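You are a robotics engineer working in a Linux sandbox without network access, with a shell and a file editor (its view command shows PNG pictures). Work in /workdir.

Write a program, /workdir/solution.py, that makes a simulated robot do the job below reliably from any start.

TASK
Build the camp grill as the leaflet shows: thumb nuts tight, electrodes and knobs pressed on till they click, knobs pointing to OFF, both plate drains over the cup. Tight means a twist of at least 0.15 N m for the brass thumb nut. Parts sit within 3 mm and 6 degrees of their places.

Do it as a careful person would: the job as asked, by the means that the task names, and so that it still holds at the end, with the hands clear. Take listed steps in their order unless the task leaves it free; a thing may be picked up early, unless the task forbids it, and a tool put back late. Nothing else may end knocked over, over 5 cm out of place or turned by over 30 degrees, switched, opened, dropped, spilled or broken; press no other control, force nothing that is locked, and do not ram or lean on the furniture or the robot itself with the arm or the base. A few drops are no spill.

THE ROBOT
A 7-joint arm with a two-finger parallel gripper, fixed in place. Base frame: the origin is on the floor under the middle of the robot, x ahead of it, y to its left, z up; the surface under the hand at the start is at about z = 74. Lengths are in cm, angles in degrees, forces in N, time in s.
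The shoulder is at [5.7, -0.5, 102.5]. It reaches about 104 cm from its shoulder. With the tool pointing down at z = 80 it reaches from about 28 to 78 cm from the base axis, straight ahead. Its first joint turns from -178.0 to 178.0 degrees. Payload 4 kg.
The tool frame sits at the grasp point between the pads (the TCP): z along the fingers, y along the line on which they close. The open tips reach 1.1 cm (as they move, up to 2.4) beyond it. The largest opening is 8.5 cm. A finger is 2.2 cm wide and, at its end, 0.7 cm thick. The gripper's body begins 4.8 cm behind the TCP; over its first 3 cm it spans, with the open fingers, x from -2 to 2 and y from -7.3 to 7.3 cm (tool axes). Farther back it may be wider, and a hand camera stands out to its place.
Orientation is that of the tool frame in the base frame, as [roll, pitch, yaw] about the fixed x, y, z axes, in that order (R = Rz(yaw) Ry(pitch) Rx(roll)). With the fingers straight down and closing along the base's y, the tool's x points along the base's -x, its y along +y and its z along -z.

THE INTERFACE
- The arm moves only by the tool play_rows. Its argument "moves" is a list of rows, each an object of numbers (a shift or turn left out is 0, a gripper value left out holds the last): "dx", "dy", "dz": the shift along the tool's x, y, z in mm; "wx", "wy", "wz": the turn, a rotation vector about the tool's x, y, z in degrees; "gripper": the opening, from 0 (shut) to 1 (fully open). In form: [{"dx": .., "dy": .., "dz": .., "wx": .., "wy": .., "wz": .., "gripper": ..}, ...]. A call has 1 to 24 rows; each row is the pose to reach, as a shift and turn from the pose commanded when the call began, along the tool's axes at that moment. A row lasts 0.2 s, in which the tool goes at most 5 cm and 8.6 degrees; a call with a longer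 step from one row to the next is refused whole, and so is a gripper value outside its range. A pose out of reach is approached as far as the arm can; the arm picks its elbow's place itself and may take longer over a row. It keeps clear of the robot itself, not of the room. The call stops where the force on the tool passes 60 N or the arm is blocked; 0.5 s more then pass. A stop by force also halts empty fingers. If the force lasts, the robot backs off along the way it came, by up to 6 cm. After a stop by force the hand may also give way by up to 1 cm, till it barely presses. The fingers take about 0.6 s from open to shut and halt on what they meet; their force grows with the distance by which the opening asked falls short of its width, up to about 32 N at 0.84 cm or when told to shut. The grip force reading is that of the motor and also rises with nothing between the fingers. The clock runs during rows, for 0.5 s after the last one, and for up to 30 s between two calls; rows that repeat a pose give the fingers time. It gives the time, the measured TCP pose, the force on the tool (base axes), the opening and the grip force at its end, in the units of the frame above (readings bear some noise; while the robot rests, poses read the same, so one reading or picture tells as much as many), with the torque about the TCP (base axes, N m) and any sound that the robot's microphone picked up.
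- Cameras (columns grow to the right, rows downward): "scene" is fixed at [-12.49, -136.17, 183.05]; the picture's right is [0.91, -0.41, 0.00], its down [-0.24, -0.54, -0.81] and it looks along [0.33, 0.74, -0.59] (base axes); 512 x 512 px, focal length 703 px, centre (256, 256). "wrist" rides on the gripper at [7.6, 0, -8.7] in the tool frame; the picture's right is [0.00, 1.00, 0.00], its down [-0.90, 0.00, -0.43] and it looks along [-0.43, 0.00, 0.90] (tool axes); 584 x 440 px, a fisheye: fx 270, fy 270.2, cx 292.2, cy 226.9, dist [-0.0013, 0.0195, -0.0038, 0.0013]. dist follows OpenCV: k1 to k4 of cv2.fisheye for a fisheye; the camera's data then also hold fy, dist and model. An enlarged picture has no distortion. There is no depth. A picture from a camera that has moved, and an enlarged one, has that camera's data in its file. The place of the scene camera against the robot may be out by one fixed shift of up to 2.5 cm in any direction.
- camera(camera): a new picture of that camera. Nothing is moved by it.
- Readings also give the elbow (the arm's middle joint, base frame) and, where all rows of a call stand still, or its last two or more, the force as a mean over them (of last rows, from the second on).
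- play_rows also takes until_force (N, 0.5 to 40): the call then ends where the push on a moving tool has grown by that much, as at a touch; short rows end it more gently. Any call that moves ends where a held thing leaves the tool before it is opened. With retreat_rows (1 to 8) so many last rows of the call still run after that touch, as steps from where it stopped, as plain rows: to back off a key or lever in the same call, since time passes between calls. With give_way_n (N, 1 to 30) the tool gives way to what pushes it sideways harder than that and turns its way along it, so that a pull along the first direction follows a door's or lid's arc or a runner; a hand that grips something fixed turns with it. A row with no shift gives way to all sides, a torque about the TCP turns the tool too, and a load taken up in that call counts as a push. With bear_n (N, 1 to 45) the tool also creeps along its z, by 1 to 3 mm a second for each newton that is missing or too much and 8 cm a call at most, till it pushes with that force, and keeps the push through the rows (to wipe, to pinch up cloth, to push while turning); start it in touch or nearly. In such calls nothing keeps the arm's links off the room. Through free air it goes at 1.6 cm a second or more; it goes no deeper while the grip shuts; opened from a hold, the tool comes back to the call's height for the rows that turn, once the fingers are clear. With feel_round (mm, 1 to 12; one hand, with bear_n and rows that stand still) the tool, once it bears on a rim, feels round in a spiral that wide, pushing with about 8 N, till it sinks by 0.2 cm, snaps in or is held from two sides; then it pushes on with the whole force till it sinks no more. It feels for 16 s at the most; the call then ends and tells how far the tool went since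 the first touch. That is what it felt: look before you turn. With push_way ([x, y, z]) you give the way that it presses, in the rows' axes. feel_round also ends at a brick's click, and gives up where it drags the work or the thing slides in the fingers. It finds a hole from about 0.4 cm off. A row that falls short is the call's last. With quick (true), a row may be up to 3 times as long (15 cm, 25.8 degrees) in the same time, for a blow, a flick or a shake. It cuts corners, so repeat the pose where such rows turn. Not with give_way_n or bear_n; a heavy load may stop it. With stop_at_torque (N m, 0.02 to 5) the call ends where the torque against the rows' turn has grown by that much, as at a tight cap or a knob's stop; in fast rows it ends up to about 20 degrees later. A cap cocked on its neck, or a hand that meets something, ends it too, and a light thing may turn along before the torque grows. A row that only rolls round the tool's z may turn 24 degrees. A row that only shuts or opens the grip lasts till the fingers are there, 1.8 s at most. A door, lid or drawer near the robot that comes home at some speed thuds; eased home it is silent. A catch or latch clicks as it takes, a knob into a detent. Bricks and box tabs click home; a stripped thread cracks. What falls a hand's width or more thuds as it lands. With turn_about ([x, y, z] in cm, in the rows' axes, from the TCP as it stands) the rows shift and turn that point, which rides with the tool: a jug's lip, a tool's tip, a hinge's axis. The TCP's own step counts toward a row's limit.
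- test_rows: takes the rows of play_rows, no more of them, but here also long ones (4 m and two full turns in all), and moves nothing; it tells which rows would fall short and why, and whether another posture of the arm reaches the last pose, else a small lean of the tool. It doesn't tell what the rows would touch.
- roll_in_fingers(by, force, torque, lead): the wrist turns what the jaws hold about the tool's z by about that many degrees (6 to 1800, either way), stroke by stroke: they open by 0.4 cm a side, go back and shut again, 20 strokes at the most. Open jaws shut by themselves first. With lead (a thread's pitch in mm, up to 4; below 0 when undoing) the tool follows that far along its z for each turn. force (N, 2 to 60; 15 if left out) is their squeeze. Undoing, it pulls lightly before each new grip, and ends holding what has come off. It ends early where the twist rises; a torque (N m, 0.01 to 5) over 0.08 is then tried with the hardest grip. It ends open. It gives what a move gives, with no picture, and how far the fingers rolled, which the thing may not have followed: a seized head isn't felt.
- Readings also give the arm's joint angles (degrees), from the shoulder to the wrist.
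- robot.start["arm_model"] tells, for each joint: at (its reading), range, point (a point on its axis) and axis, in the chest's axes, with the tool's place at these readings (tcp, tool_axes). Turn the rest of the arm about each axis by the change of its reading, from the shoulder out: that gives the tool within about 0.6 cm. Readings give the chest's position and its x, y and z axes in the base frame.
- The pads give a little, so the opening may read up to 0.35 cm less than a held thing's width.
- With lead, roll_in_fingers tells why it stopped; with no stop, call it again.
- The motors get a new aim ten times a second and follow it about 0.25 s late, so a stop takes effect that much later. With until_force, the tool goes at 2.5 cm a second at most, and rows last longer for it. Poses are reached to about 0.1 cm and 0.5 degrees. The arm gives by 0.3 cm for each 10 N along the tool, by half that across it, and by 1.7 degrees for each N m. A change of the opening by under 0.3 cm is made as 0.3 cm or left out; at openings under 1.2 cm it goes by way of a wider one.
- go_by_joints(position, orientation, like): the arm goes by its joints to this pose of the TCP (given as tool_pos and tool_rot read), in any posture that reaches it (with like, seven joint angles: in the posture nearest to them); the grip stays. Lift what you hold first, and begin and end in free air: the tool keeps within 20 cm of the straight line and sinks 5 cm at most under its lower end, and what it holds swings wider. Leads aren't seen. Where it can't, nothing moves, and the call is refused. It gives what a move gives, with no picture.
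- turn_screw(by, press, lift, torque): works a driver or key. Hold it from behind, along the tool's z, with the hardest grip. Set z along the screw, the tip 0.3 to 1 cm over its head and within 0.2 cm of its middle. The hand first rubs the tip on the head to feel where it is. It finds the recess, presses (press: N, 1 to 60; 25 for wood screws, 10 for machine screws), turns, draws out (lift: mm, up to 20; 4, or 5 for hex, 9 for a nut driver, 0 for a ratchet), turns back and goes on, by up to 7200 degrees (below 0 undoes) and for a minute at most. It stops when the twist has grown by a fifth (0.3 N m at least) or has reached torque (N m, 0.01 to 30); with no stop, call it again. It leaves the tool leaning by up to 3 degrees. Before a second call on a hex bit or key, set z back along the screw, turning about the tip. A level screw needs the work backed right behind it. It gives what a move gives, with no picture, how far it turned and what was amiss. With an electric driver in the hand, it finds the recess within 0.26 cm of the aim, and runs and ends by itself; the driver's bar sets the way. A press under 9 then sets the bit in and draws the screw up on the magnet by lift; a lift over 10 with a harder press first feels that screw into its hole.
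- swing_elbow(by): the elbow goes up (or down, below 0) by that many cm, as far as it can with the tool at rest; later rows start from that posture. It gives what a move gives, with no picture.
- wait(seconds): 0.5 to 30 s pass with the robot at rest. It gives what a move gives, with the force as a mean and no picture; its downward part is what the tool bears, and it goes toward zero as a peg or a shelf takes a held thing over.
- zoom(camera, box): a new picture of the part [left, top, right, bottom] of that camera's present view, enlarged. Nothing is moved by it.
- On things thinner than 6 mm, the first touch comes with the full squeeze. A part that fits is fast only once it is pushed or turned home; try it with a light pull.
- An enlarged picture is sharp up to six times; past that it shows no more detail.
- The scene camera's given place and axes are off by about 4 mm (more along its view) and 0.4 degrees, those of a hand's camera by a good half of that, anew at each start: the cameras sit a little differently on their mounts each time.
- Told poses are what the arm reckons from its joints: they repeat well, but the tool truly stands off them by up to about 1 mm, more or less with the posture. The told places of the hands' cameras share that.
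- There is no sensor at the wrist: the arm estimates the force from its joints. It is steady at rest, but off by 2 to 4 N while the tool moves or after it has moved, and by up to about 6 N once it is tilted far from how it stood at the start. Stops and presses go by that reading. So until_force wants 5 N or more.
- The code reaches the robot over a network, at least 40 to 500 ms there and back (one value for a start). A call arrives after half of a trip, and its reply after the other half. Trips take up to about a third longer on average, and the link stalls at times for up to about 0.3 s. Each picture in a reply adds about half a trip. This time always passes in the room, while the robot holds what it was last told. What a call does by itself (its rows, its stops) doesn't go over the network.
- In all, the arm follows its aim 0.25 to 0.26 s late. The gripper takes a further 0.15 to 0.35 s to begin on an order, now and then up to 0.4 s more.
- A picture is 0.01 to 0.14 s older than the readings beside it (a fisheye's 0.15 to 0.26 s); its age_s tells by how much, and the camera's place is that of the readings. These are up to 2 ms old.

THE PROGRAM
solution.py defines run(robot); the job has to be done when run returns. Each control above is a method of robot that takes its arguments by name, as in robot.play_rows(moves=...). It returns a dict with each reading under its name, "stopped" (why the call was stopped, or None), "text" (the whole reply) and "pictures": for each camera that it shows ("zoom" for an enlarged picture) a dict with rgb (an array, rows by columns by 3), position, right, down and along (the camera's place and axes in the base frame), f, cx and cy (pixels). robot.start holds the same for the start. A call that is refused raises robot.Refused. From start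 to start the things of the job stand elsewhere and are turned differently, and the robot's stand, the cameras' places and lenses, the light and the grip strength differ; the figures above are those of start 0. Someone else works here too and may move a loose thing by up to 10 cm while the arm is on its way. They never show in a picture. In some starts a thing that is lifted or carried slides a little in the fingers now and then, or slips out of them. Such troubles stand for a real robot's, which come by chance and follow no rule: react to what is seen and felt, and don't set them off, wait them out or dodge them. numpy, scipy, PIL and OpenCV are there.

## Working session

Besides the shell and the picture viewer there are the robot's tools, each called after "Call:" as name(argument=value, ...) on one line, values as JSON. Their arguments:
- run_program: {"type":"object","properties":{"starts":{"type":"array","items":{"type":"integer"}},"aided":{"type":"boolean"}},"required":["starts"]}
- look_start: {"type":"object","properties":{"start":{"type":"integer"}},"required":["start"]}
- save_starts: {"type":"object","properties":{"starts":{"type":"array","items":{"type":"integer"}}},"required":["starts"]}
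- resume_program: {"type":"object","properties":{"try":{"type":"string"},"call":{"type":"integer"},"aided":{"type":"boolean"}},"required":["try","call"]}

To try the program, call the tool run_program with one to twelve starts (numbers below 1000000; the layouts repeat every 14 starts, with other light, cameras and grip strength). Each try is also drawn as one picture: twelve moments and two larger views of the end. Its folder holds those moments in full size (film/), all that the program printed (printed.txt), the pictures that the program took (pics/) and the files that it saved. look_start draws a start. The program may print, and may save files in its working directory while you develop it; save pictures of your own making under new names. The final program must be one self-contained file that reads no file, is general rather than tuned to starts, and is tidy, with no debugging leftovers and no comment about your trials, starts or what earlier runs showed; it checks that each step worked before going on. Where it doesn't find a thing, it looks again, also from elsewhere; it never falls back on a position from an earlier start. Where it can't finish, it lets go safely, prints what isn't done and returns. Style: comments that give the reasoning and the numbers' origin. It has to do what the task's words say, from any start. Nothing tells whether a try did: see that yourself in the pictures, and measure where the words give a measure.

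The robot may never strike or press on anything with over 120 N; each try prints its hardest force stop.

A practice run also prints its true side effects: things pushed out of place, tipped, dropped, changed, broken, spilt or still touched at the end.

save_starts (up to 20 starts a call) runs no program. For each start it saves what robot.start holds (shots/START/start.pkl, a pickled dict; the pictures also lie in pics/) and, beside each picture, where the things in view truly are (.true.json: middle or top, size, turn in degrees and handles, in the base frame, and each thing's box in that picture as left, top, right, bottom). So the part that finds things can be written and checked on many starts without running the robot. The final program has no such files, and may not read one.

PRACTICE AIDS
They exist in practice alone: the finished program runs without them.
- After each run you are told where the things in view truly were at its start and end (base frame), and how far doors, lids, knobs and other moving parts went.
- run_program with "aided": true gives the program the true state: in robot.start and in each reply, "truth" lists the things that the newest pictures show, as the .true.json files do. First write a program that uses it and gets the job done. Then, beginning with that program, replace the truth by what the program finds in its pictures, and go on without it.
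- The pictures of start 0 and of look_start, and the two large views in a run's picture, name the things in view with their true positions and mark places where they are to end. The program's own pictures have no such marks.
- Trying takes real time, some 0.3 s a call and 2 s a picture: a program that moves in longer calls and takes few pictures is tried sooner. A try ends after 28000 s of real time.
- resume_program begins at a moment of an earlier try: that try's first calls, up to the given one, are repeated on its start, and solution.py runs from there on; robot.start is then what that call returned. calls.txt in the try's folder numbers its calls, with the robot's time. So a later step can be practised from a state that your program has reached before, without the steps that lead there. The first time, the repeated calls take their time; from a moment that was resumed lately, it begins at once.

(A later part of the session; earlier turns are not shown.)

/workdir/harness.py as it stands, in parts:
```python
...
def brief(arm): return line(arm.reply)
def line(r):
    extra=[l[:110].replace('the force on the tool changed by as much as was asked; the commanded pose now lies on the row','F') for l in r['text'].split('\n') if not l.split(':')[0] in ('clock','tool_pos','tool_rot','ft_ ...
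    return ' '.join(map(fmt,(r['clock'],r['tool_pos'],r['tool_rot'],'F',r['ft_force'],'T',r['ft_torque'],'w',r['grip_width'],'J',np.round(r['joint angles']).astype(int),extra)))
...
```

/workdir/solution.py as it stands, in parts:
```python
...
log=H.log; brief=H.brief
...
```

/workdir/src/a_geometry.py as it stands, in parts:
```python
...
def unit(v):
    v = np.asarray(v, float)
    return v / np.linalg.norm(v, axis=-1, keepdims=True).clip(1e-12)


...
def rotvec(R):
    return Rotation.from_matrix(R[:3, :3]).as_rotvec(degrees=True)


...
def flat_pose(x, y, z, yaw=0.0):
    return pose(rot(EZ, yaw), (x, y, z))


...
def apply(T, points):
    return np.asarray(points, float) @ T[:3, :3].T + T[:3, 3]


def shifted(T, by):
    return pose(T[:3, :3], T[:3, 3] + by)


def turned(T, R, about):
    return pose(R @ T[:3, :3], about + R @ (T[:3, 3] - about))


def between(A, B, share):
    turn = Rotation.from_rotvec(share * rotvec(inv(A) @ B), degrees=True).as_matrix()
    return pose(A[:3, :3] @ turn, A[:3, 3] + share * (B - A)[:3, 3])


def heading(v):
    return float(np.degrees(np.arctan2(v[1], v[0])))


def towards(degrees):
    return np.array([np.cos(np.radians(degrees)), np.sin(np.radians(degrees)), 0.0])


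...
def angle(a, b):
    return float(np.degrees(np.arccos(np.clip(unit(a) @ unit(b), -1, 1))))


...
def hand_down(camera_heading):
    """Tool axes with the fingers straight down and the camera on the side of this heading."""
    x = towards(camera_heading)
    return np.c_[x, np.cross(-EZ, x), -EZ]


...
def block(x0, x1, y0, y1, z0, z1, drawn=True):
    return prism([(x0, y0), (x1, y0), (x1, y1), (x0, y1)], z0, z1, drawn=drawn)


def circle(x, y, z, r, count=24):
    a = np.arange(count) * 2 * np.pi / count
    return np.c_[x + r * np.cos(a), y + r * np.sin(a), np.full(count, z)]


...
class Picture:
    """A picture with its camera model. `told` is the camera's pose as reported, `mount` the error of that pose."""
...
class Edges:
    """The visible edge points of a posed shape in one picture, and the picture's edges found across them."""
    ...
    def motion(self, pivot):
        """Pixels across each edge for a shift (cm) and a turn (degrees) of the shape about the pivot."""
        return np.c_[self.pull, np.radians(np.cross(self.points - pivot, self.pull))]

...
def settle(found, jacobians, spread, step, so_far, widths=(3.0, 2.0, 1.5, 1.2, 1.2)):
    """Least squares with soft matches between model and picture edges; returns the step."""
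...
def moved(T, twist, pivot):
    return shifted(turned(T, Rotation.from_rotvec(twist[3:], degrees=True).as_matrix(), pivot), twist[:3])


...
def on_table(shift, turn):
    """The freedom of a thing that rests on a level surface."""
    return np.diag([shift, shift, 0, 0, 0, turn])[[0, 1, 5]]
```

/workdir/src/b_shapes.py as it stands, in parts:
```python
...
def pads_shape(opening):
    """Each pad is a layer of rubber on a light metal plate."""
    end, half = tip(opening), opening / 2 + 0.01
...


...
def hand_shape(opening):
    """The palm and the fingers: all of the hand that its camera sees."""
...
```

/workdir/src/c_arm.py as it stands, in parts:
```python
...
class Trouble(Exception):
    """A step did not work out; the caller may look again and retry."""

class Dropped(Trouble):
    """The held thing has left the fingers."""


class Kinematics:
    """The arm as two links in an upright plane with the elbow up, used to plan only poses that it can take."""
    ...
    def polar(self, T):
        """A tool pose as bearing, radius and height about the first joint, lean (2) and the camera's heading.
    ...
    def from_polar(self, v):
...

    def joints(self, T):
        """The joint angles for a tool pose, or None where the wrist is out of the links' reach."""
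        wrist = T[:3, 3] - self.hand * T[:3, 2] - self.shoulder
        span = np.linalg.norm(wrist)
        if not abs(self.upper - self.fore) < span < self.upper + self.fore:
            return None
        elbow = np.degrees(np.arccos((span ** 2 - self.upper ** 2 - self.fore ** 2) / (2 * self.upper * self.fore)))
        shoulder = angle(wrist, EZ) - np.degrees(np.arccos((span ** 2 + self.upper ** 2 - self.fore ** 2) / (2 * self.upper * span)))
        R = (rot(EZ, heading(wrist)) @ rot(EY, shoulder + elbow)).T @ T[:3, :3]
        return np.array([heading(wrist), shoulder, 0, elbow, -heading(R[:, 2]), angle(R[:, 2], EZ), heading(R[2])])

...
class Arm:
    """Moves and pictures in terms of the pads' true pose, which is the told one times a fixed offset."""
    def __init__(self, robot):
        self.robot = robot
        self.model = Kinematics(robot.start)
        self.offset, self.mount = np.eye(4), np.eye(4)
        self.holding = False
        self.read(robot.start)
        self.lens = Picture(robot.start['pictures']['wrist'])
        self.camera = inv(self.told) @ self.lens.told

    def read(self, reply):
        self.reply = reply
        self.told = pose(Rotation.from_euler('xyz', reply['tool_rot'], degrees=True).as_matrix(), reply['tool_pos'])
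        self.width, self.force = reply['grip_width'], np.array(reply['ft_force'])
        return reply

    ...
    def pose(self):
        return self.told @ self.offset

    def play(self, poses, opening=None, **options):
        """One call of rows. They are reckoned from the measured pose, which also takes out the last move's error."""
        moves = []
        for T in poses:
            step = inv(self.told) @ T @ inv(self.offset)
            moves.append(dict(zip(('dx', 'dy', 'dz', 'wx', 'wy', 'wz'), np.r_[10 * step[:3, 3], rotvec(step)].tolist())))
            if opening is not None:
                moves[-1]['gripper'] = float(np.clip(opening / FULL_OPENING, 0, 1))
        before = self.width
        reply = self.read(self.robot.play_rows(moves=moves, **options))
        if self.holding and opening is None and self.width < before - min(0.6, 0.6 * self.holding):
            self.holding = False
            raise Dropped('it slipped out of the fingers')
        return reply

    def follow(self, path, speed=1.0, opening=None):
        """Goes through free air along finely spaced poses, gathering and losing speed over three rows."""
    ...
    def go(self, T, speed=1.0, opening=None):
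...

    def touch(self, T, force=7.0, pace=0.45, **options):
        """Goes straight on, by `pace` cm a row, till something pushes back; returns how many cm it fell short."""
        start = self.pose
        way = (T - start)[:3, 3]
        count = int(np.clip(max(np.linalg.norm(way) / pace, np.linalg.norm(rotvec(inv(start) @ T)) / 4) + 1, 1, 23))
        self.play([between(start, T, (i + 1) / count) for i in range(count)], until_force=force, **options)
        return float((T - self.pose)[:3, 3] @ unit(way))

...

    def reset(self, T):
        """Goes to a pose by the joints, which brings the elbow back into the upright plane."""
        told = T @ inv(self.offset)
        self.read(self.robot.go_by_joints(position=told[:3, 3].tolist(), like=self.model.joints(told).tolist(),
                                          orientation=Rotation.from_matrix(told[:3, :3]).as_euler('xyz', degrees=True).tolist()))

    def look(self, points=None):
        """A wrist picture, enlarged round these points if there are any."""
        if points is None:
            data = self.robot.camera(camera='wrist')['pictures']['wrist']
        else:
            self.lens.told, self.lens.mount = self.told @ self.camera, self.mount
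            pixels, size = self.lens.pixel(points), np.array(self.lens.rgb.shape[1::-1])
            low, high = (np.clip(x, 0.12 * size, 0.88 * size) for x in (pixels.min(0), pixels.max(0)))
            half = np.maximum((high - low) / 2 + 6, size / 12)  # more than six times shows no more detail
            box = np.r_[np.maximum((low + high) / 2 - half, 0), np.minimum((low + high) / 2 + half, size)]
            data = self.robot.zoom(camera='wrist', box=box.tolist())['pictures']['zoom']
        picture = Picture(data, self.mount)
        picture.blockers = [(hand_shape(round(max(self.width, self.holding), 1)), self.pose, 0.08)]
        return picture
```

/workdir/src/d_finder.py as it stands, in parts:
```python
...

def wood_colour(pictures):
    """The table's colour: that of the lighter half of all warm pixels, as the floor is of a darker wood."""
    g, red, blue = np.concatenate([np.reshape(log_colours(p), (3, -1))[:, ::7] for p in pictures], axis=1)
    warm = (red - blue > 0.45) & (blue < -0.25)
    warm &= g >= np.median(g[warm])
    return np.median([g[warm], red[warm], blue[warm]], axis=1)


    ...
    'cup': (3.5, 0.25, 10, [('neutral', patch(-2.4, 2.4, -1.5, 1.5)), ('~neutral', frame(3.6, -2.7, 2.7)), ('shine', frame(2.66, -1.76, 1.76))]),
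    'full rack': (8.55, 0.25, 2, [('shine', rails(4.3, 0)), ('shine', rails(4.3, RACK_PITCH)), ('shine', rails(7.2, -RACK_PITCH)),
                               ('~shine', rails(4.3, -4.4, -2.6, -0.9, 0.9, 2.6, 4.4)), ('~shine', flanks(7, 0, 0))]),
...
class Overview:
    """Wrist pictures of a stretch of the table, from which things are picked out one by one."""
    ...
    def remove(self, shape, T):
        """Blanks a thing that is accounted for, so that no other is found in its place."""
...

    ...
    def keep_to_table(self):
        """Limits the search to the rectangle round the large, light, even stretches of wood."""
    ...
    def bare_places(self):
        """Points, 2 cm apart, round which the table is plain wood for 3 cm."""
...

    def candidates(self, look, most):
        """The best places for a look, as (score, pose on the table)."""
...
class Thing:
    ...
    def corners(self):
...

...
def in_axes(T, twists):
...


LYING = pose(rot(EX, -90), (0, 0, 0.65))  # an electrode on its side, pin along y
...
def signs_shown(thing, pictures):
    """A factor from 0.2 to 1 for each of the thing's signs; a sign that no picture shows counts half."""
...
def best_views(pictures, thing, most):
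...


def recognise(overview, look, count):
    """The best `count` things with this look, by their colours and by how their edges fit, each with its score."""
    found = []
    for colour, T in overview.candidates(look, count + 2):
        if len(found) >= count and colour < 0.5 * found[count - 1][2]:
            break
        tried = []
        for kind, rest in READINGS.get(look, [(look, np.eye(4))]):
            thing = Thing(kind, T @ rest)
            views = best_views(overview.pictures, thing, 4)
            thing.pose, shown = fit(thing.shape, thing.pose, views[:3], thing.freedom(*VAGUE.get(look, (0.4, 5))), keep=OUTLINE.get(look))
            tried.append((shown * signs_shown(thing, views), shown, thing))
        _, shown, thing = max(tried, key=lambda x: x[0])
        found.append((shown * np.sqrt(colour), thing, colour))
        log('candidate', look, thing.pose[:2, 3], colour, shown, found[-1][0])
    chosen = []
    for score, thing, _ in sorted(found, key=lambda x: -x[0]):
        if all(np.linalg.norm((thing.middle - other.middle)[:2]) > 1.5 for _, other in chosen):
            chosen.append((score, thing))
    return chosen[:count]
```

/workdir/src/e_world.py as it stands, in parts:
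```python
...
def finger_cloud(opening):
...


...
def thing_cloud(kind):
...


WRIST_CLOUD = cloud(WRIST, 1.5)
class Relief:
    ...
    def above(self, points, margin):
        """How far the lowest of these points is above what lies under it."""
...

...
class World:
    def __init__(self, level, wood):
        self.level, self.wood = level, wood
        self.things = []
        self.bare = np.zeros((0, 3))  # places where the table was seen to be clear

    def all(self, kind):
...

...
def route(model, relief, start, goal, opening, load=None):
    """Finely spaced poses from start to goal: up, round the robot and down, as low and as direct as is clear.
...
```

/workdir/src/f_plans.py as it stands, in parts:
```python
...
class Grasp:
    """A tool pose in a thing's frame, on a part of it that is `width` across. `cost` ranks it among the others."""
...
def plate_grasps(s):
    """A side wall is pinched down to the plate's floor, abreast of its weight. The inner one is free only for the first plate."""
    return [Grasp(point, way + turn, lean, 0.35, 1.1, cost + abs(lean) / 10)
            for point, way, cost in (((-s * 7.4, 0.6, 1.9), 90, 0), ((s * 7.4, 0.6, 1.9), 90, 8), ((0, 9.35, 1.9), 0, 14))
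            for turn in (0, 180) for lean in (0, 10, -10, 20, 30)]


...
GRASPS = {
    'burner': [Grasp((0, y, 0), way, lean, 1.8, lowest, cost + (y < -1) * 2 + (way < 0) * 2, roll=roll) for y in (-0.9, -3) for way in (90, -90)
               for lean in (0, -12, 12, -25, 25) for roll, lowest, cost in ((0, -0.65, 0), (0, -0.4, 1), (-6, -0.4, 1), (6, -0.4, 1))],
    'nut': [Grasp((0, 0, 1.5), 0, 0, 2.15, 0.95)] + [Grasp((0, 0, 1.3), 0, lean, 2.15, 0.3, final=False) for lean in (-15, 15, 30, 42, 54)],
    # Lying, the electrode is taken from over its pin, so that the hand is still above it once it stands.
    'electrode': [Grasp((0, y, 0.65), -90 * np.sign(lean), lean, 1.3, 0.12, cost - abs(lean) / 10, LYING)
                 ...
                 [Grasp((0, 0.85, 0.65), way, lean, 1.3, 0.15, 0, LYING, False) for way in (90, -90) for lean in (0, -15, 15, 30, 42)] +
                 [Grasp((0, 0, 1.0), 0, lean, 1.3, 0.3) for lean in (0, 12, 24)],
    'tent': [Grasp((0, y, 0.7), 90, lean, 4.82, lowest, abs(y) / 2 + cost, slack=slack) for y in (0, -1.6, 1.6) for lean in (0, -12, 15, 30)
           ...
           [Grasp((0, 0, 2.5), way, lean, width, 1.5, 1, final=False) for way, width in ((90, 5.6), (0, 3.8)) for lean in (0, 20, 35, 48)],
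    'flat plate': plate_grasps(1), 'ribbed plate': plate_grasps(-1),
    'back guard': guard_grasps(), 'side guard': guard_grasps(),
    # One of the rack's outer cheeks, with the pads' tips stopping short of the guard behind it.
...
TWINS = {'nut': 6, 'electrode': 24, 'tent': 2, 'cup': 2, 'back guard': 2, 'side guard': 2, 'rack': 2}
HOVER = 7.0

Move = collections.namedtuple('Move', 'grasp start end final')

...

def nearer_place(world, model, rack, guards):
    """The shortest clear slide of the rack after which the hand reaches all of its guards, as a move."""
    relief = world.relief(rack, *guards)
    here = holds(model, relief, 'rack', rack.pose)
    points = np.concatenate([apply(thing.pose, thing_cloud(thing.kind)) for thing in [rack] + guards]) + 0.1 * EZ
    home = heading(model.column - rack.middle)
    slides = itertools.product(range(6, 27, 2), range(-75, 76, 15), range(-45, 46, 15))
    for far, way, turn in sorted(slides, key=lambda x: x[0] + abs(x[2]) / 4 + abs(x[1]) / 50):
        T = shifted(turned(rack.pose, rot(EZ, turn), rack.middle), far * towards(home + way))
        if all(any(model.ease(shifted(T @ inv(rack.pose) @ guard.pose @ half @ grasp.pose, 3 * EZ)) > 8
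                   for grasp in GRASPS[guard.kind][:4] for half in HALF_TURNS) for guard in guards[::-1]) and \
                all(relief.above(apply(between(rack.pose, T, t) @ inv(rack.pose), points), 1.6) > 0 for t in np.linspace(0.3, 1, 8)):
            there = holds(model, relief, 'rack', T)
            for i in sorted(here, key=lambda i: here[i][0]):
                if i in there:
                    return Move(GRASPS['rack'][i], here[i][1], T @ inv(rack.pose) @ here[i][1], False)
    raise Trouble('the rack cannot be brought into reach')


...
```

```bash
cd /workdir; python - <<'E'
p='/workdir/src/f_plans.py'; s=open(p).read()
s=s.replace("""                 [Grasp((0, 0, 1.0), 0, lean, 1.3, 0.3) for lean in (0, 12, 24)],""",
"""                 [Grasp((0, 0, 1.0), 0, lean, 1.3, 0.3) for lean in (0, 12, 24)] +
                 [Grasp((0, 0.85, 0.65), way, 0, 1.3, 0.35, 0, LYING, False, roll) for way in (90, -90) for roll in (-10, 10)],""")
a=s.index("Move = collections"); b=s.index("def nearer_place")
s=s[:a]+'''# One pick and place. `base` is the box or the wooden block where the part ends up in one of them, and None on the table.
Move = collections.namedtuple('Move', 'grasp start end base')


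def holds(model, relief, kind, place, final=False):
    """For each grasp that works on a thing at this place: its cost there, and the twin of the pose that goes with it."""
    count, found = TWINS.get(kind, 1), {}
    # A guard has 5 degrees of play in its clips; leaning it by 3 lets the arm reach 2 cm further.
    twins = [(place @ pose(rot(EZ, 360 * k / count) @ rot(EX, lean)), abs(lean)) for k in range(count)
             for lean in ((0, -3, 3) if final and 'guard' in kind else (0,))]
    for index, grasp in enumerate(GRASPS[kind]):
        for T, extra in twins if grasp.final or not final else ():
            tool = T @ grasp.pose
            if abs(angle(tool[:3, 1], EZ) - 90) > grasp.roll + 7.5 or tool[2, 2] > -0.5:
                continue
            ease = min(model.ease(tool), model.ease(shifted(tool, HOVER * EZ)))
            room = relief.room(tool, grasp.gap) if ease > 0 else None
            if room is not None:
                cost = grasp.cost / 2 + extra + 4 * (0.8 - room) + max(0, 25 - ease) / 6 + abs(model.polar(tool)[5]) / 300
                found[index] = min(found.get(index, (99, None)), (cost, T), key=lambda x: x[0])
    return found


def resting_places(world, model, relief, thing):
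    """Where a thing may be set down on its way, to be taken afresh: on bare table in easy reach, or an electrode in the block."""
    reach = np.linalg.norm((world.bare - model.column)[:, :2], axis=1)
    order = np.argsort(np.abs(reach - 56) + 0.15 * np.linalg.norm(world.bare - thing.middle, axis=1))
    rest = LYING if thing.kind == 'electrode' else flat_pose(0, 0, -thing.shape.corners[:, 2].min())
    spots = []
    for spot in world.bare[order] if 'guard' not in thing.kind else ():
        round_it = np.concatenate([circle(*spot[:2], world.level + 0.1, r) for r in np.arange(0, thing.shape.radius + 3, 1.5)])
        if len(spots) < 3 and all(np.linalg.norm(spot - other) > 9 for other in spots) and relief.above(round_it, 1.6) > 0:
            spots.append(spot)
    places = [(flat_pose(*spot, heading(spot - model.column) + yaw) @ rest, None) for spot in spots for yaw in range(0, 360, 45)]
    holes = [(stand.pose @ flat_pose(x, 0, BLOCK_TOP), stand) for stand in world.all('block') for x in (-BLOCK_HOLE_X, BLOCK_HOLE_X)]
    return places + [(T, stand) for T, stand in holes if thing.kind == 'electrode' and relief.above(apply(T, [(0, 0, 0.3)]), 0.4) > 0]


def plan(world, model, thing, goal):
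    """The cheapest chain of moves that brings a thing to its goal, as (cost, moves); each move costs 6 by itself."""
    relief = world.relief(thing)
    here, there = holds(model, relief, thing.kind, thing.pose), holds(model, relief, thing.kind, goal, True)

    def joined(so_far, taken, set_down, base):
        cost, i = min(((taken[i][0] + set_down[i][0] + 6, i) for i in taken if i in set_down), default=(np.inf, None))
        return so_far[0] + cost, [] if i is None else so_far[1] + [Move(GRASPS[thing.kind][i], taken[i][1], set_down[i][1], base)]

    def cheapest(chains):
        return min(chains, key=lambda chain: chain[0])

    best = joined((0, []), here, there, world.box)
    if best[0] > 13 and here and there:
        stops = [(holds(model, relief, thing.kind, T), base) for T, base in resting_places(world, model, relief, thing)]
        once = [joined((0, []), here, *stop) for stop in stops]
        twice = [cheapest(joined(chain, before[0], *stop) for chain, before in zip(once, stops)) for stop in stops]
        best = cheapest([best] + [joined(chain, stop[0], there, world.box) for chain, stop in zip(once + twice, stops * 2)])
    return best if np.isfinite(best[0]) else (np.inf, [])


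def next_part(world, model, places):
    """Pairs the loose parts of a step with its open places, and returns the pair to begin with, or None if none can be moved."""
    loose = [thing for kind in dict(places) for thing in world.all(kind) if not thing.placed]
    costs = {(thing, i): min(99, plan(world, model, thing, world.box.pose @ T)[0])
             for thing in loose for i, (kind, T) in enumerate(places) if thing.kind == kind}
    pairings = [list(zip(order, range(len(places)))) for order in itertools.permutations(loose, len(places))]
    ready = [pair for pair in min(pairings, key=lambda pairs: sum(costs.get(pair, 999) for pair in pairs)) if costs[pair] < 99]
    # Taking the easiest part first makes room for its neighbour; but only the first plate has both side walls free.
    return (max if 'plate' in places[0][0] else min)(ready, key=costs.get, default=None)


'''+s[b:]
s=s.replace("T @ inv(rack.pose) @ here[i][1], False)","T @ inv(rack.pose) @ here[i][1], None)")
s=s.replace("""for point, way, cost in (((-s * 7.4, 0.6, 1.9), 90, 0), ((s * 7.4, 0.6, 1.9), 90, 8), ((0, 9.35, 1.9), 0, 14))
            for turn in (0, 180) for lean in (0, 10, -10, 20, 30)]""","""for point, way, cost in walls for turn in (0, 180) for lean in (0, 10, -10, 20, 30)]""")
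s=s.replace("""    return [Grasp(point, way + turn, lean, 0.35, 1.1, cost + abs(lean) / 10)
            for point""","""    walls = [((-s * 7.4, 0.6, 1.9), 90, 0), ((s * 7.4, 0.6, 1.9), 90, 6)] + [((0, 9.35, 1.9), 0, 10)] * (s > 0)  # ribs run up to the back wall
    return [Grasp(point, way + turn, lean, 0.35, 1.1, cost + abs(lean) / 10)
            for point""")
open(p,'w').write(s)

p='/workdir/src/e_world.py'; s=open(p).read()
s=s.replace('''    def __init__(self, level, wood):
        self.level, self.wood = level, wood
        self.things = []
''','''    def __init__(self, box, wood):
        self.box, self.level, self.wood = box, box.pose[2, 3], wood
        self.things = [box]
''')
open(p,'w').write(s)

p='/workdir/src/c_arm.py'; s=open(p).read()
s=s.replace("        self.holding = False\n        self.read(robot.start)","        self.holding = 0.0  # the width of what is held\n        self.clicked = False\n        self.read(robot.start)")
s=s.replace("""        self.width, self.force = reply['grip_width'], np.array(reply['ft_force'])
""","""        self.width = reply['grip_width']
        self.clicked |= any(line.startswith('heard') and ('snap' in line or 'click' in line) for line in reply['text'].splitlines())
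""")
s=s.replace("""        before = self.width
        reply = self.read(self.robot.play_rows(moves=moves, **options))
        if self.holding and opening is None and self.width < before - min(0.6, 0.6 * self.holding):
            self.holding = False
            raise Dropped('it slipped out of the fingers')
""","""        reply = self.read(self.robot.play_rows(moves=moves, **options))
        if self.holding and ('left the tool' in reply['text'] or self.width < 0.4 * self.holding):
            self.holding = 0.0
            raise Trouble('it slipped out of the fingers')
""")
s=s.replace('''class Dropped(Trouble):
    """The held thing has left the fingers."""


''','')
a=s.index("    def touch(self"); b=s.index("    def reset(self")
s=s[:a]+'''    def push(self, T, force, pace):
        """Goes straight on, by `pace` cm a row, till the push has grown by `force`."""
        start = self.pose
        count = int(np.clip(max(np.linalg.norm((T - start)[:3, 3]) / pace, np.linalg.norm(rotvec(inv(start) @ T)) / 6) + 1, 1, 23))
        return self.play([between(start, T, (i + 1) / count) for i in range(count)], until_force=force)

    def touch(self, T, force=6.0, pace=0.45):
        """Goes straight on till something is in the way; returns by how many cm it fell short.

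        The force reading wanders by 4 N, so a stop counts only if a second push gets no further.
        """
        way, short = unit((T - self.pose)[:3, 3]), np.inf
        while True:
            stopped = self.push(T, force, pace)['stopped']
            before, short = short, float((T - self.pose)[:3, 3] @ way)
            if not stopped or short < 0.12 or before - short < 0.12:
                return short
            pace = min(pace, 0.2)

    def grip(self, opening):
        self.holding = 0.0
        self.play([self.pose], opening)

    def raise_elbow(self):
        """The arm lets its elbow drift sideways as the hand rolls; upright, it has the reach that was planned for."""
        if abs(self.reply['joint angles'][2]) > 30:
            self.read(self.robot.swing_elbow(by=30))

'''+s[b:]
s=s.replace("hand_shape(round(max(self.width, self.holding), 1))","hand_shape(round(self.width, 1))")
open(p,'w').write(s)

p='/workdir/src/d_finder.py'; s=open(p).read()
s=s.replace("""        _, shown, thing = max(tried, key=lambda x: x[0])
        found.append((shown * np.sqrt(colour), thing, colour))
        log('candidate', look, thing.pose[:2, 3], colour, shown, found[-1][0])""","""        shown, thing = max(tried, key=lambda x: x[0])
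        found.append((shown * np.sqrt(colour), thing, colour))""").replace("tried.append((shown * signs_shown(thing, views), shown, thing))","tried.append((shown * signs_shown(thing, views), thing))")
open(p,'w').write(s)
E
cat > src/g_job.py <<'E'


# ---------------------------------------------------------------- getting about, and looking

def calibrate(shape, T, pictures):
    """Finds the wrist camera's error on its mount, along with the pose of a shape seen with the hand turned several ways."""
    freedom = np.diag([0.3, 0.3, 0.3, 0, 0, 1])[[0, 1, 2, 5]]
    spread = np.r_[np.ones(4), [0.15] * 3, [0.2] * 3]  # the mount is off by some 2.5 mm and 0.25 degrees in all
    mount, so_far = np.eye(4), np.zeros(10)
    for width in (6, 4, 2.5, 1.6, 1.3, 1.3):
        pivot = apply(T, shape.middle)
        found = [Edges(shape, T, picture, 0.5, 1500) for picture in pictures]
        jacobians = [np.c_[e.motion(pivot) @ freedom.T, -e.motion(e.picture.eye) @ in_axes(e.picture.pose, np.eye(6)).T] for e in found]
        step = settle(found, jacobians, spread, 0 * spread, so_far, (width, width, 0.8 * width, 0.8 * width))
        so_far += step
        T, mount = moved(T, step[:4] @ freedom, pivot), mount @ moved(np.eye(4), step[4:], np.zeros(3))
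        for picture in pictures:
            picture.mount = mount
    return T, mount


def around(points, margin):
    """The corners of an upright box round these points."""
    points = np.reshape(points, (-1, 3))
    return np.array(list(itertools.product(*zip(points.min(0) - margin, points.max(0) + margin))))


def near(A, B, cm, degrees):
    return np.linalg.norm((A - B)[:3, 3]) < cm and np.linalg.norm(rotvec(inv(A) @ B)) < degrees


TABLE = 74.0  # the table's height as told, used until it is measured
WHOLE_TABLE = (-40, -100), (120, 110)
KIT = {'leaflet': 1, 'plate': 2, 'full rack': 1, 'tent': 2, 'knob': 2, 'burner': 2, 'cup': 1, 'block': 1, 'nut': 2, 'electrode': 2}
LIKELY = 0.08  # a score under this is mere clutter
# Parts that look much the same the other way round, with the half turn that swaps their ends.
OTHER_WAY = {'electrode': turned(np.eye(4), rot(EY, 180), 0.9 * EZ), 'knob': flat_pose(0, 0, 0, 180)}


class Scout:
    """Moves the hand about the table, with or without a load, and keeps the picture of the world up to date."""

    def __init__(self, robot):
        self.arm = Arm(robot)
        self.model = self.arm.model
        self.world = None
        self.held = self.in_hand = None  # the part in the fingers, and its pose in the tool's frame
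        self.misses = []  # places where a part was thought to be and was not

    def load(self):
        return np.zeros((0, 3)) if self.held is None else apply(self.in_hand, thing_cloud(self.held.kind))

    def hover(self, T, opening, least=HOVER):
        """The pose over T at which the hand and its load are 1.5 cm clear of all that is below."""
        points = np.r_[WRIST_CLOUD, finger_cloud(round(opening, 1)), self.load()]
        return shifted(T, EZ * max(least, min(14, 1.6 - self.world.relief(self.held).above(apply(T, points), 1.6))))

    def in_reach(self, T):
        """T itself, or else the nearest pose at its height that the arm can take."""
        outward = towards(heading(T[:3, 3] - self.model.column))
        poses = [shifted(T, by * outward) for by in sorted(range(-12, 7), key=abs)]
        return next((other for other in poses if self.model.ease(other) > 0), T)

    def travel(self, T, opening=None):
        path = route(self.model, self.world.relief(self.held), self.arm.pose, self.in_reach(T), max(self.arm.width, opening or 0), self.load())
        self.arm.follow(path, 1.0 if self.held is None else 0.7, opening)
        self.arm.raise_elbow()

    def rise(self, least):
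        """Straight up till the hand is clear, as far as the arm reaches."""
        poses = [between(self.arm.pose, self.hover(self.arm.pose, self.arm.width, least), t) for t in np.linspace(1, 0, 15)]
        self.arm.go(next((T for T in poses if self.model.ease(T) > -5), poses[-1]), 0.4)

    def swing(self, polar):
        """A move high over the table, where it does not matter what stands on it."""
        self.arm.follow([self.model.from_polar(v) for v in np.linspace(self.model.polar(self.arm.pose), polar, 40)])

    def locate(self, thing, T, pictures, freedom, pivot=None):
        """Fits a thing to fresh pictures, minding that the hand and the things near it hide some of it."""
        if self.held:
            self.held.pose = self.arm.pose @ self.in_hand
        others = [(other.shape, other.pose, 0.03) for other in self.world.things
                  if other is not thing and np.linalg.norm((other.middle - T[:3, 3])[:2]) < 15 + other.shape.radius]
        for picture in pictures:
            picture.blockers[1:] = others
        return fit(thing.shape, T, pictures, freedom, pivot)

    def pictures_of(self, thing):
        """A close picture from where the hand is. A guard is edge on from there, so a second one is taken from its side."""
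        pictures = [self.arm.look(around(thing.corners, 0.8))]
        if 'guard' in thing.kind:
            side = thing.pose[:3, 1] * np.sign(thing.pose[:2, 1] @ (self.model.column - thing.middle)[:2])
            self.travel(self.hover(shifted(self.arm.pose, 7 * side * [1, 1, 0]), self.arm.width, 0))
            pictures.append(self.arm.look(around(thing.corners, 0.8)))
        return pictures

    def sweep(self, middle):
        """Eight pictures in a fan round this bearing, by turns of the near and of the far half of the table."""
        pictures = []
        for i, bearing in enumerate(np.linspace(-63, 63, 8) * (1 if self.model.polar(self.arm.pose)[0] < middle else -1)):
            self.swing([middle + bearing, *((38, TABLE + 33, 0, 0), (52, TABLE + 33, 0, -25))[i % 2], 0])
            pictures.append(self.arm.look())
        return pictures

    def survey(self):
        """Finds the box, calibrates the camera on it, and lists the kit."""
        arm, start = self.arm, self.arm.robot.start
        pictures = [Picture(data) for data in start['pictures'].values()]
        first = Overview(pictures, *WHOLE_TABLE, TABLE, wood_colour(pictures[:1])).candidates('box', 1)
        here = self.model.polar(arm.pose)
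        middle = heading(first[0][1][:3, 3] - self.model.column) if first else here[0]
        arm.reset(self.model.from_polar([here[0], 42, TABLE + 36, 0, 0, 110 * np.sign(start['joint angles'][6])]))
        pictures = []
        for bearing in (middle, middle + 27, middle - 27):
            pictures += self.sweep(bearing)
            wood = wood_colour(pictures)
            score, box = (recognise(Overview(pictures, *WHOLE_TABLE, TABLE, wood), 'box', 1) or [(0, None)])[0]
            if score > 2 * LIKELY:
                break
        else:
            raise Trouble('the fire box is not to be seen')
        box.pose = fit(box.shape, box.pose, best_views(pictures, box, 4), np.diag([0.4, 0.4, 0.8, 0, 0, 1])[[0, 1, 2, 5]])[0]
        self.calibrate(box)
        self.world = World(box, wood)
        for picture in pictures:
            picture.mount = arm.mount
        overview = Overview(pictures, *WHOLE_TABLE, self.world.level, wood)
        self.world.table = overview.keep_to_table()
        self.world.bare = overview.bare_places()
        overview.remove(box)
        for look, count in KIT.items():
            for score, thing in recognise(overview, look, count):
                log('found', thing.kind, thing.pose[:2, 3], heading(thing.pose[:3, 0]), score)
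                if score > LIKELY:
                    self.world.add(thing)
                    overview.remove(thing)

    def calibrate(self, box):
        arm, middle, pictures = self.arm, apply(box.pose, (0, 0, 5)), []
        bearing = heading(middle - self.model.column)
        for turn, lean in ((-120, 0), (0, -25), (120, 0), (0, 0)):
            R = rot(EZ, bearing) @ rot(EY, lean) @ hand_down(turn)
            eye = middle - (36 if lean else 33) * R @ rot(EY, -12) @ EZ  # 12 degrees off the tool's axis is the middle of the free view
            self.swing(self.model.polar(pose(R, eye - R @ arm.camera[:3, 3])))
            pictures.append(arm.look(box.corners))
        box.pose = fit(box.shape, box.pose, pictures, on_table(0.3, 1))[0]
        box.pose, arm.mount = calibrate(box.shape, box.pose, pictures)
        # The pads stand about 1 mm off the told pose, and it is they that have to meet the parts.
        arm.grip(3.0)
        pads = pads_shape(arm.width)
        picture = arm.look(apply(arm.pose, pads.corners))
        picture.blockers = []
        T, shown = fit(pads, arm.pose, [picture], np.diag([0.2, 0.2, 0.2, 0, 0, 0])[:3], keep=lambda p: (p[:, 0] > 0.6) | (abs(p[:, 1]) < 1.75))
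        if shown > 0.3:
            arm.offset = inv(arm.told) @ T
        log('mount', arm.mount[:3, 3], rotvec(arm.mount), 'pads', arm.offset[:3, 3], shown, 'box', box.pose[:3, 3], heading(box.pose[:3, 0]))

    def look_round(self, point):
        """Three pictures of the table within about 15 cm of a point, from over it and from either side."""
        bearing, reach = self.model.polar(pose(hand_down(0), point))[:2]
        pictures = []
        for side in (-1, 0, 1):
            radius = np.clip(reach - 8, 32, 60)
            T = self.model.from_polar([bearing + side * np.degrees(11 / radius), radius, self.world.level + 21, 0,
                                       -np.clip(1.2 * (reach - radius), 0, 40), 0])
            self.travel(self.hover(T, FULL_OPENING, 0), FULL_OPENING)
            pictures.append(self.arm.look(circle(*point[:2], self.world.level, 17)))
        return pictures

    def search(self, kind, last_seen):
        """Looks for a part that is missing: round where it was last seen, then over the whole table, twice."""
        world, look = self.world, 'plate' if 'plate' in kind else kind
        if 'guard' in kind and not any('guard' in thing.kind for thing in world.things):
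            look = 'full rack'
        for fan in ([None] if last_seen is not None else []) + [9, -9]:
            if fan is None:
                pictures, span = self.look_round(last_seen), (last_seen - 22, last_seen + 22)
            else:
                self.travel(shifted(self.arm.pose, EZ * (TABLE + 33 - self.arm.pose[2, 3])), FULL_OPENING)
                pictures, span = self.sweep(heading(world.box.middle - self.model.column) + fan), WHOLE_TABLE
            overview = Overview(pictures, *span, world.level, world.wood)
            overview.keep_to(world.table)
            for thing in world.things:
                if thing.kind != 'rack':
                    overview.remove(thing)
            found = [(score * 0.6 ** sum(np.linalg.norm(thing.middle - miss) < 1.5 for miss in self.misses), thing)
                     for score, thing in recognise(overview, look, 2) if look != 'plate' or thing.kind == kind]
            log('search', kind, fan, [(score, thing.pose[:2, 3]) for score, thing in found])
            score, thing = max(found, key=lambda x: x[0], default=(0, None))
            if score > LIKELY:
                return world.add(thing)
        raise Trouble(f'a {kind} is not to be found')

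    def inspect(self, thing):
        """Looks closely at a thing where it is thought to rest, and corrects its pose; False if it is not there."""
        pictures = self.pictures_of(thing)
        freedom = thing.freedom(0.35, 10 if thing.shape.radius < 3 else 2)
        starts = [thing.pose] + ([thing.pose @ OTHER_WAY[thing.kind]] if thing.kind in OTHER_WAY and abs(thing.middle[2] - self.world.level) < 1.6 else [])
        T, shown = max((self.locate(thing, T, pictures, freedom) for T in starts), key=lambda x: x[1])
        log('inspect', thing.kind, (T - thing.pose)[:3, 3], rotvec(T @ inv(thing.pose)), shown)
        # A thing that a search has found again in the same place is there, however faint its edges.
        if shown > (0.2 if any(np.linalg.norm(thing.middle - miss) < 1 for miss in self.misses) else 0.35):
            thing.pose = T
            return True
        return False

    def sight(self, base, place, picture):
        """Measures the box or the block round a place on it, with the arm as it stands now; returns the place."""
        T, shown = self.locate(base, base.pose, [picture], np.diag([0.15, 0.15, 0.05, 0, 0, 0.15 if base.kind == 'box' else 1.5])[[0, 1, 2, 5]], place[:3, 3])
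        log('sight', (T @ inv(base.pose) @ place - place)[:3, 3], rotvec(inv(base.pose) @ T)[2], shown)
        return T @ inv(base.pose) @ place


# ---------------------------------------------------------------- the job

# For each part: how far over its place it first meets the box, and the most by which it may stand proud once it is in.
# Nuts rest on their thread, and electrodes and knobs on their catch; each limit lies half way to the lowest wrong landing.
SEATING = {'burner': (1.6, 0.35), 'nut': (1.2, 0.95), 'electrode': (1.3, 0.6), 'tent': (0.6, 0.3), 'knob': (1.4, 0.85), 'cup': (3.5, 0.28),
           'flat plate': (0.8, 0.4), 'ribbed plate': (0.8, 0.4), 'back guard': (2.0, 0.4), 'side guard': (2.0, 0.4)}
# The fits have about 1 mm of play a side, so aims 1.2 mm apart cannot all miss.
NUDGES = [(0, 0)] * 2 + [tuple(r * towards(a)[:2]) for r, turns in ((0.12, (90, 270, 0, 180)), (0.22, range(45, 405, 45))) for a in turns]
# How far a part may be turned in the fingers about the tool's axes (degrees): the pads fix two of the turns of most.
TWIST = {'burner': (1, 3, 0.7), 'nut': (1, 3, 6), 'flat plate': (4, 2, 0.5), 'ribbed plate': (4, 2, 0.5),
         'back guard': (0.4, 0.7, 0.4), 'side guard': (0.4, 0.7, 0.4)}


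class Job(Scout):
    def __init__(self, robot):
        super().__init__(robot)
        self.move = None  # the move under way
        self.sag = 0.0

    # ---- taking

    def close_on(self, thing, grasp, aside=np.zeros(3)):
        """Comes down round a thing and grips it."""
        arm, T = self.arm, thing.pose @ grasp.pose
        self.travel(self.hover(shifted(T, aside), FULL_OPENING), grasp.gap)
        # A plate is too heavy for anything less than the whole height of its wall, so the pads go down till they touch.
        deeper = 0.4 if 'plate' in thing.kind else 0
        short = arm.touch(shifted(T, aside - deeper * EZ)) - deeper
        if aside.any() and short < 0.3:
            short = arm.touch(T)
        log('down', short, (arm.pose - T)[:3, 3])
        if short > 0.3:
            raise Trouble(f'the fingers met something on their way to the {thing.kind}')
        missed_by = (inv(arm.pose) @ T)[:3, 3] * (1, 0, 1)
        arm.grip(0)
        log('width', arm.width, arm.reply['gripper_force'])
        if abs(arm.width - grasp.width) > 0.2 + 0.1 * min(grasp.width, 2):
            raise Trouble(f'the fingers missed the {thing.kind}')
        arm.holding, self.held, self.in_hand, self.sag = arm.width, thing, shifted(inv(grasp.pose), missed_by), 0.0

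    def take(self, thing, goal):
        """Picks a thing up for the first move toward its goal."""
        seen_from = None
        for _ in range(3):
            moves = plan(self.world, self.model, thing, goal)[1]
            if not moves:
                raise Trouble(f'the hand cannot get at the {thing.kind}')
            self.move, thing.pose = moves[0], moves[0].start
            T = thing.pose @ self.move.grasp.pose
            if seen_from is not None and near(T, seen_from, 2, 20):
                break
            log('take', thing.kind, [GRASPS[thing.kind].index(m.grasp) for m in moves], self.model.polar(T), '->', self.model.polar(self.move.end @ self.move.grasp.pose))
            self.travel(self.hover(T, FULL_OPENING), FULL_OPENING)
            seen_from = T
            if not self.inspect(thing):
                raise Trouble(f'the {thing.kind} is not where it was')
        self.close_on(thing, self.move.grasp)
        self.rise(3)
        if 'plate' in thing.kind:
            self.weigh_up(self.arm.look(self.arm_points()))
            self.rise(0)

    # ---- bringing

    def arm_points(self):
        return apply(self.arm.pose @ self.in_hand, self.held.shape.corners)

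    def weigh_up(self, picture):
        """Measures how the held part sits in the fingers: it may have slid along the pads, or turned between them."""
        thing, arm = self.held, self.arm
        pinch = np.array([0, 0, tip(arm.holding) - 0.8])
        if 'plate' in thing.kind:
            # A plate sags till its wall, 1.55 cm of which is in the grip, has wedged the pads apart.
            sag = np.degrees(max(0, arm.width - arm.holding) / 1.45)
            side = np.sign(apply(self.in_hand, thing.shape.middle)[1])
            self.in_hand, self.sag = turned(self.in_hand, rot(EX, side * (sag - self.sag)), pinch), sag
        for scale in (1, 3):
            freedom = in_axes(arm.pose, np.diag([0.2 * scale, 0.04, 0.12 * scale, *(scale * np.array(TWIST.get(thing.kind, (1, 3, 0.7))))]))
            T, shown = self.locate(thing, arm.pose @ self.in_hand, [picture], freedom, apply(arm.pose, pinch))
            log('in hand', apply(inv(arm.pose) @ T @ inv(self.in_hand), pinch) - pinch, rotvec(inv(arm.pose) @ T @ inv(self.in_hand)), shown, self.sag)
            if shown > 0.3:
                self.in_hand = inv(arm.pose) @ T
                return

    def tool_for(self, place, above=0.0):
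        return shifted(place @ inv(self.in_hand), above * EZ)

    def let_go(self):
        arm, thing = self.arm, self.held
        thing.pose, self.held = arm.pose @ self.in_hand, None
        arm.grip(arm.width + self.move.grasp.gap - self.move.grasp.width)
        self.rise(4)

    def seat(self, place, base):
        """Lowers the held part into its place; where it lands on a rim, it measures again and tries a little to one side."""
        arm = self.arm
        entry, proud = SEATING[self.held.kind]
        for nudge in NUDGES:
            arm.touch(self.tool_for(place, entry + 0.8), 8)
            picture = arm.look(around(np.r_[self.arm_points(), apply(place, self.held.shape.corners)], 1.5))
            self.weigh_up(picture)
            aim = self.sight(base, place, picture) @ flat_pose(*nudge, 0)
            arm.go(self.tool_for(aim, entry + 0.5), 0.2)
            log('aim', nudge, (arm.pose - self.tool_for(aim))[:3, 3], rotvec(arm.pose @ inv(self.tool_for(aim))))
            arm.clicked = False
            height = arm.touch(self.tool_for(aim, -0.5), 5, 0.25) - 0.5
            log('landed', height, brief(arm))
            if -0.35 < height < proud:
                return aim
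            arm.go(shifted(arm.pose, (entry + 0.5 - height) * EZ), 0.2)
        raise Trouble(f'the {self.held.kind} does not go into its place')

    def press_home(self):
        """Presses ever harder till the catch is heard; push fits take up to 30 N."""
        for force in (10, 15, 21, 28):
            if not self.arm.clicked:
                self.arm.push(shifted(self.arm.pose, -1.2 * EZ), force, 0.1)
                log('press', force, brief(self.arm))
        return self.arm.clicked

    def screw_on(self, place):
        """Runs the nut down, stroke by stroke, till it is tight."""
        arm = self.arm
        at = self.model.polar(pose(arm.pose[:3, :3], (*place[:2, 3], arm.pose[2, 3])))
        at[3:5], arm.holding = 0, 0.0

        def turn(by, pace, **options):
            start = at.copy()
            at[5] -= by
            reply = arm.play([self.model.from_polar(v) for v in np.linspace(start, at, int(abs(by) / pace) + 2)[1:]], **options)
            at[5] = self.model.polar(arm.pose)[5] if reply['stopped'] else at[5]
            at[2] -= 0.08 * max(0, start[5] - at[5]) / 360  # the thread's pitch is 0.8 mm
            return reply['stopped']

        def resists():
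            # The twist reading is too rough for 0.15 N m. But the lobes wedge the pads apart only from 0.25 N m on,
            # even in a weak grip, and that shows plainly in the opening.
            widths = [arm.width]
            while len(widths) < 4 or (len(widths) < 9 and np.ptp(widths[-4:]) > 0.04):
                turn(8, 4)
                widths.append(arm.width)
                log('probe', brief(arm))
                if widths[-1] > min(widths) + 0.1:
                    return True
            return False

        total = 0
        while total < 3600:  # the thread has six turns
            start = at[5]
            stopped = turn(min(180, start + 90), 12, stop_at_torque=0.25)
            log('stroke', total + start - at[5], brief(arm))
            if (stopped or total > 1700) and resists():
                log('tight', total + start - at[5])
                return True
            total += start - at[5]
            arm.grip(3.2)
            turn(-60 * ((110 - at[5]) // 60), 21)  # back by whole lobes
            arm.grip(0)
        return False

    def bring(self):
        """Carries out the rest of the move; True if it has left the part fixed in the grill."""
        arm, thing, (grasp, _, place, base) = self.arm, self.held, self.move
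        self.travel(self.hover(self.tool_for(place), arm.width, 4))
        if base is None:
            arm.touch(self.tool_for(place, 1.2))
            self.weigh_up(arm.look(around(self.arm_points(), 0.8)))
            arm.go(self.tool_for(place, 1.0), 0.2)
            arm.touch(self.tool_for(place, -0.15), 5, 0.25)
        else:
            place = self.seat(place, base)
        done = base is self.world.box
        if done and thing.kind in ('electrode', 'knob'):
            done = self.press_home()
        if done and thing.kind == 'nut':
            done = self.screw_on(place)
        self.let_go()
        thing.pose = place
        return done

    def sits(self, thing, goal):
        """Checks by eye that a part that was let go is in its place."""
        self.travel(self.hover(self.arm.pose, FULL_OPENING, 0), FULL_OPENING)
        pictures = self.pictures_of(thing)
        goal = self.sight(self.world.box, thing.pose @ inv(self.move.end) @ self.move.end, pictures[0])
        T, shown = self.locate(thing, goal, pictures, np.diag([0.2, 0.2, 0.25, 3, 3, 2]))
        log('check', thing.kind, (inv(goal) @ T)[:3, 3], rotvec(inv(goal) @ T), shown)
        return True

    def fit_part(self, thing, goal):
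        for _ in range(5):
            self.take(thing, goal)
            if self.bring() and self.sits(thing, goal):
                thing.placed = True
                return
        raise Trouble(f'the {thing.kind} will not stay in its place')
E
```

```text
(no output)
```

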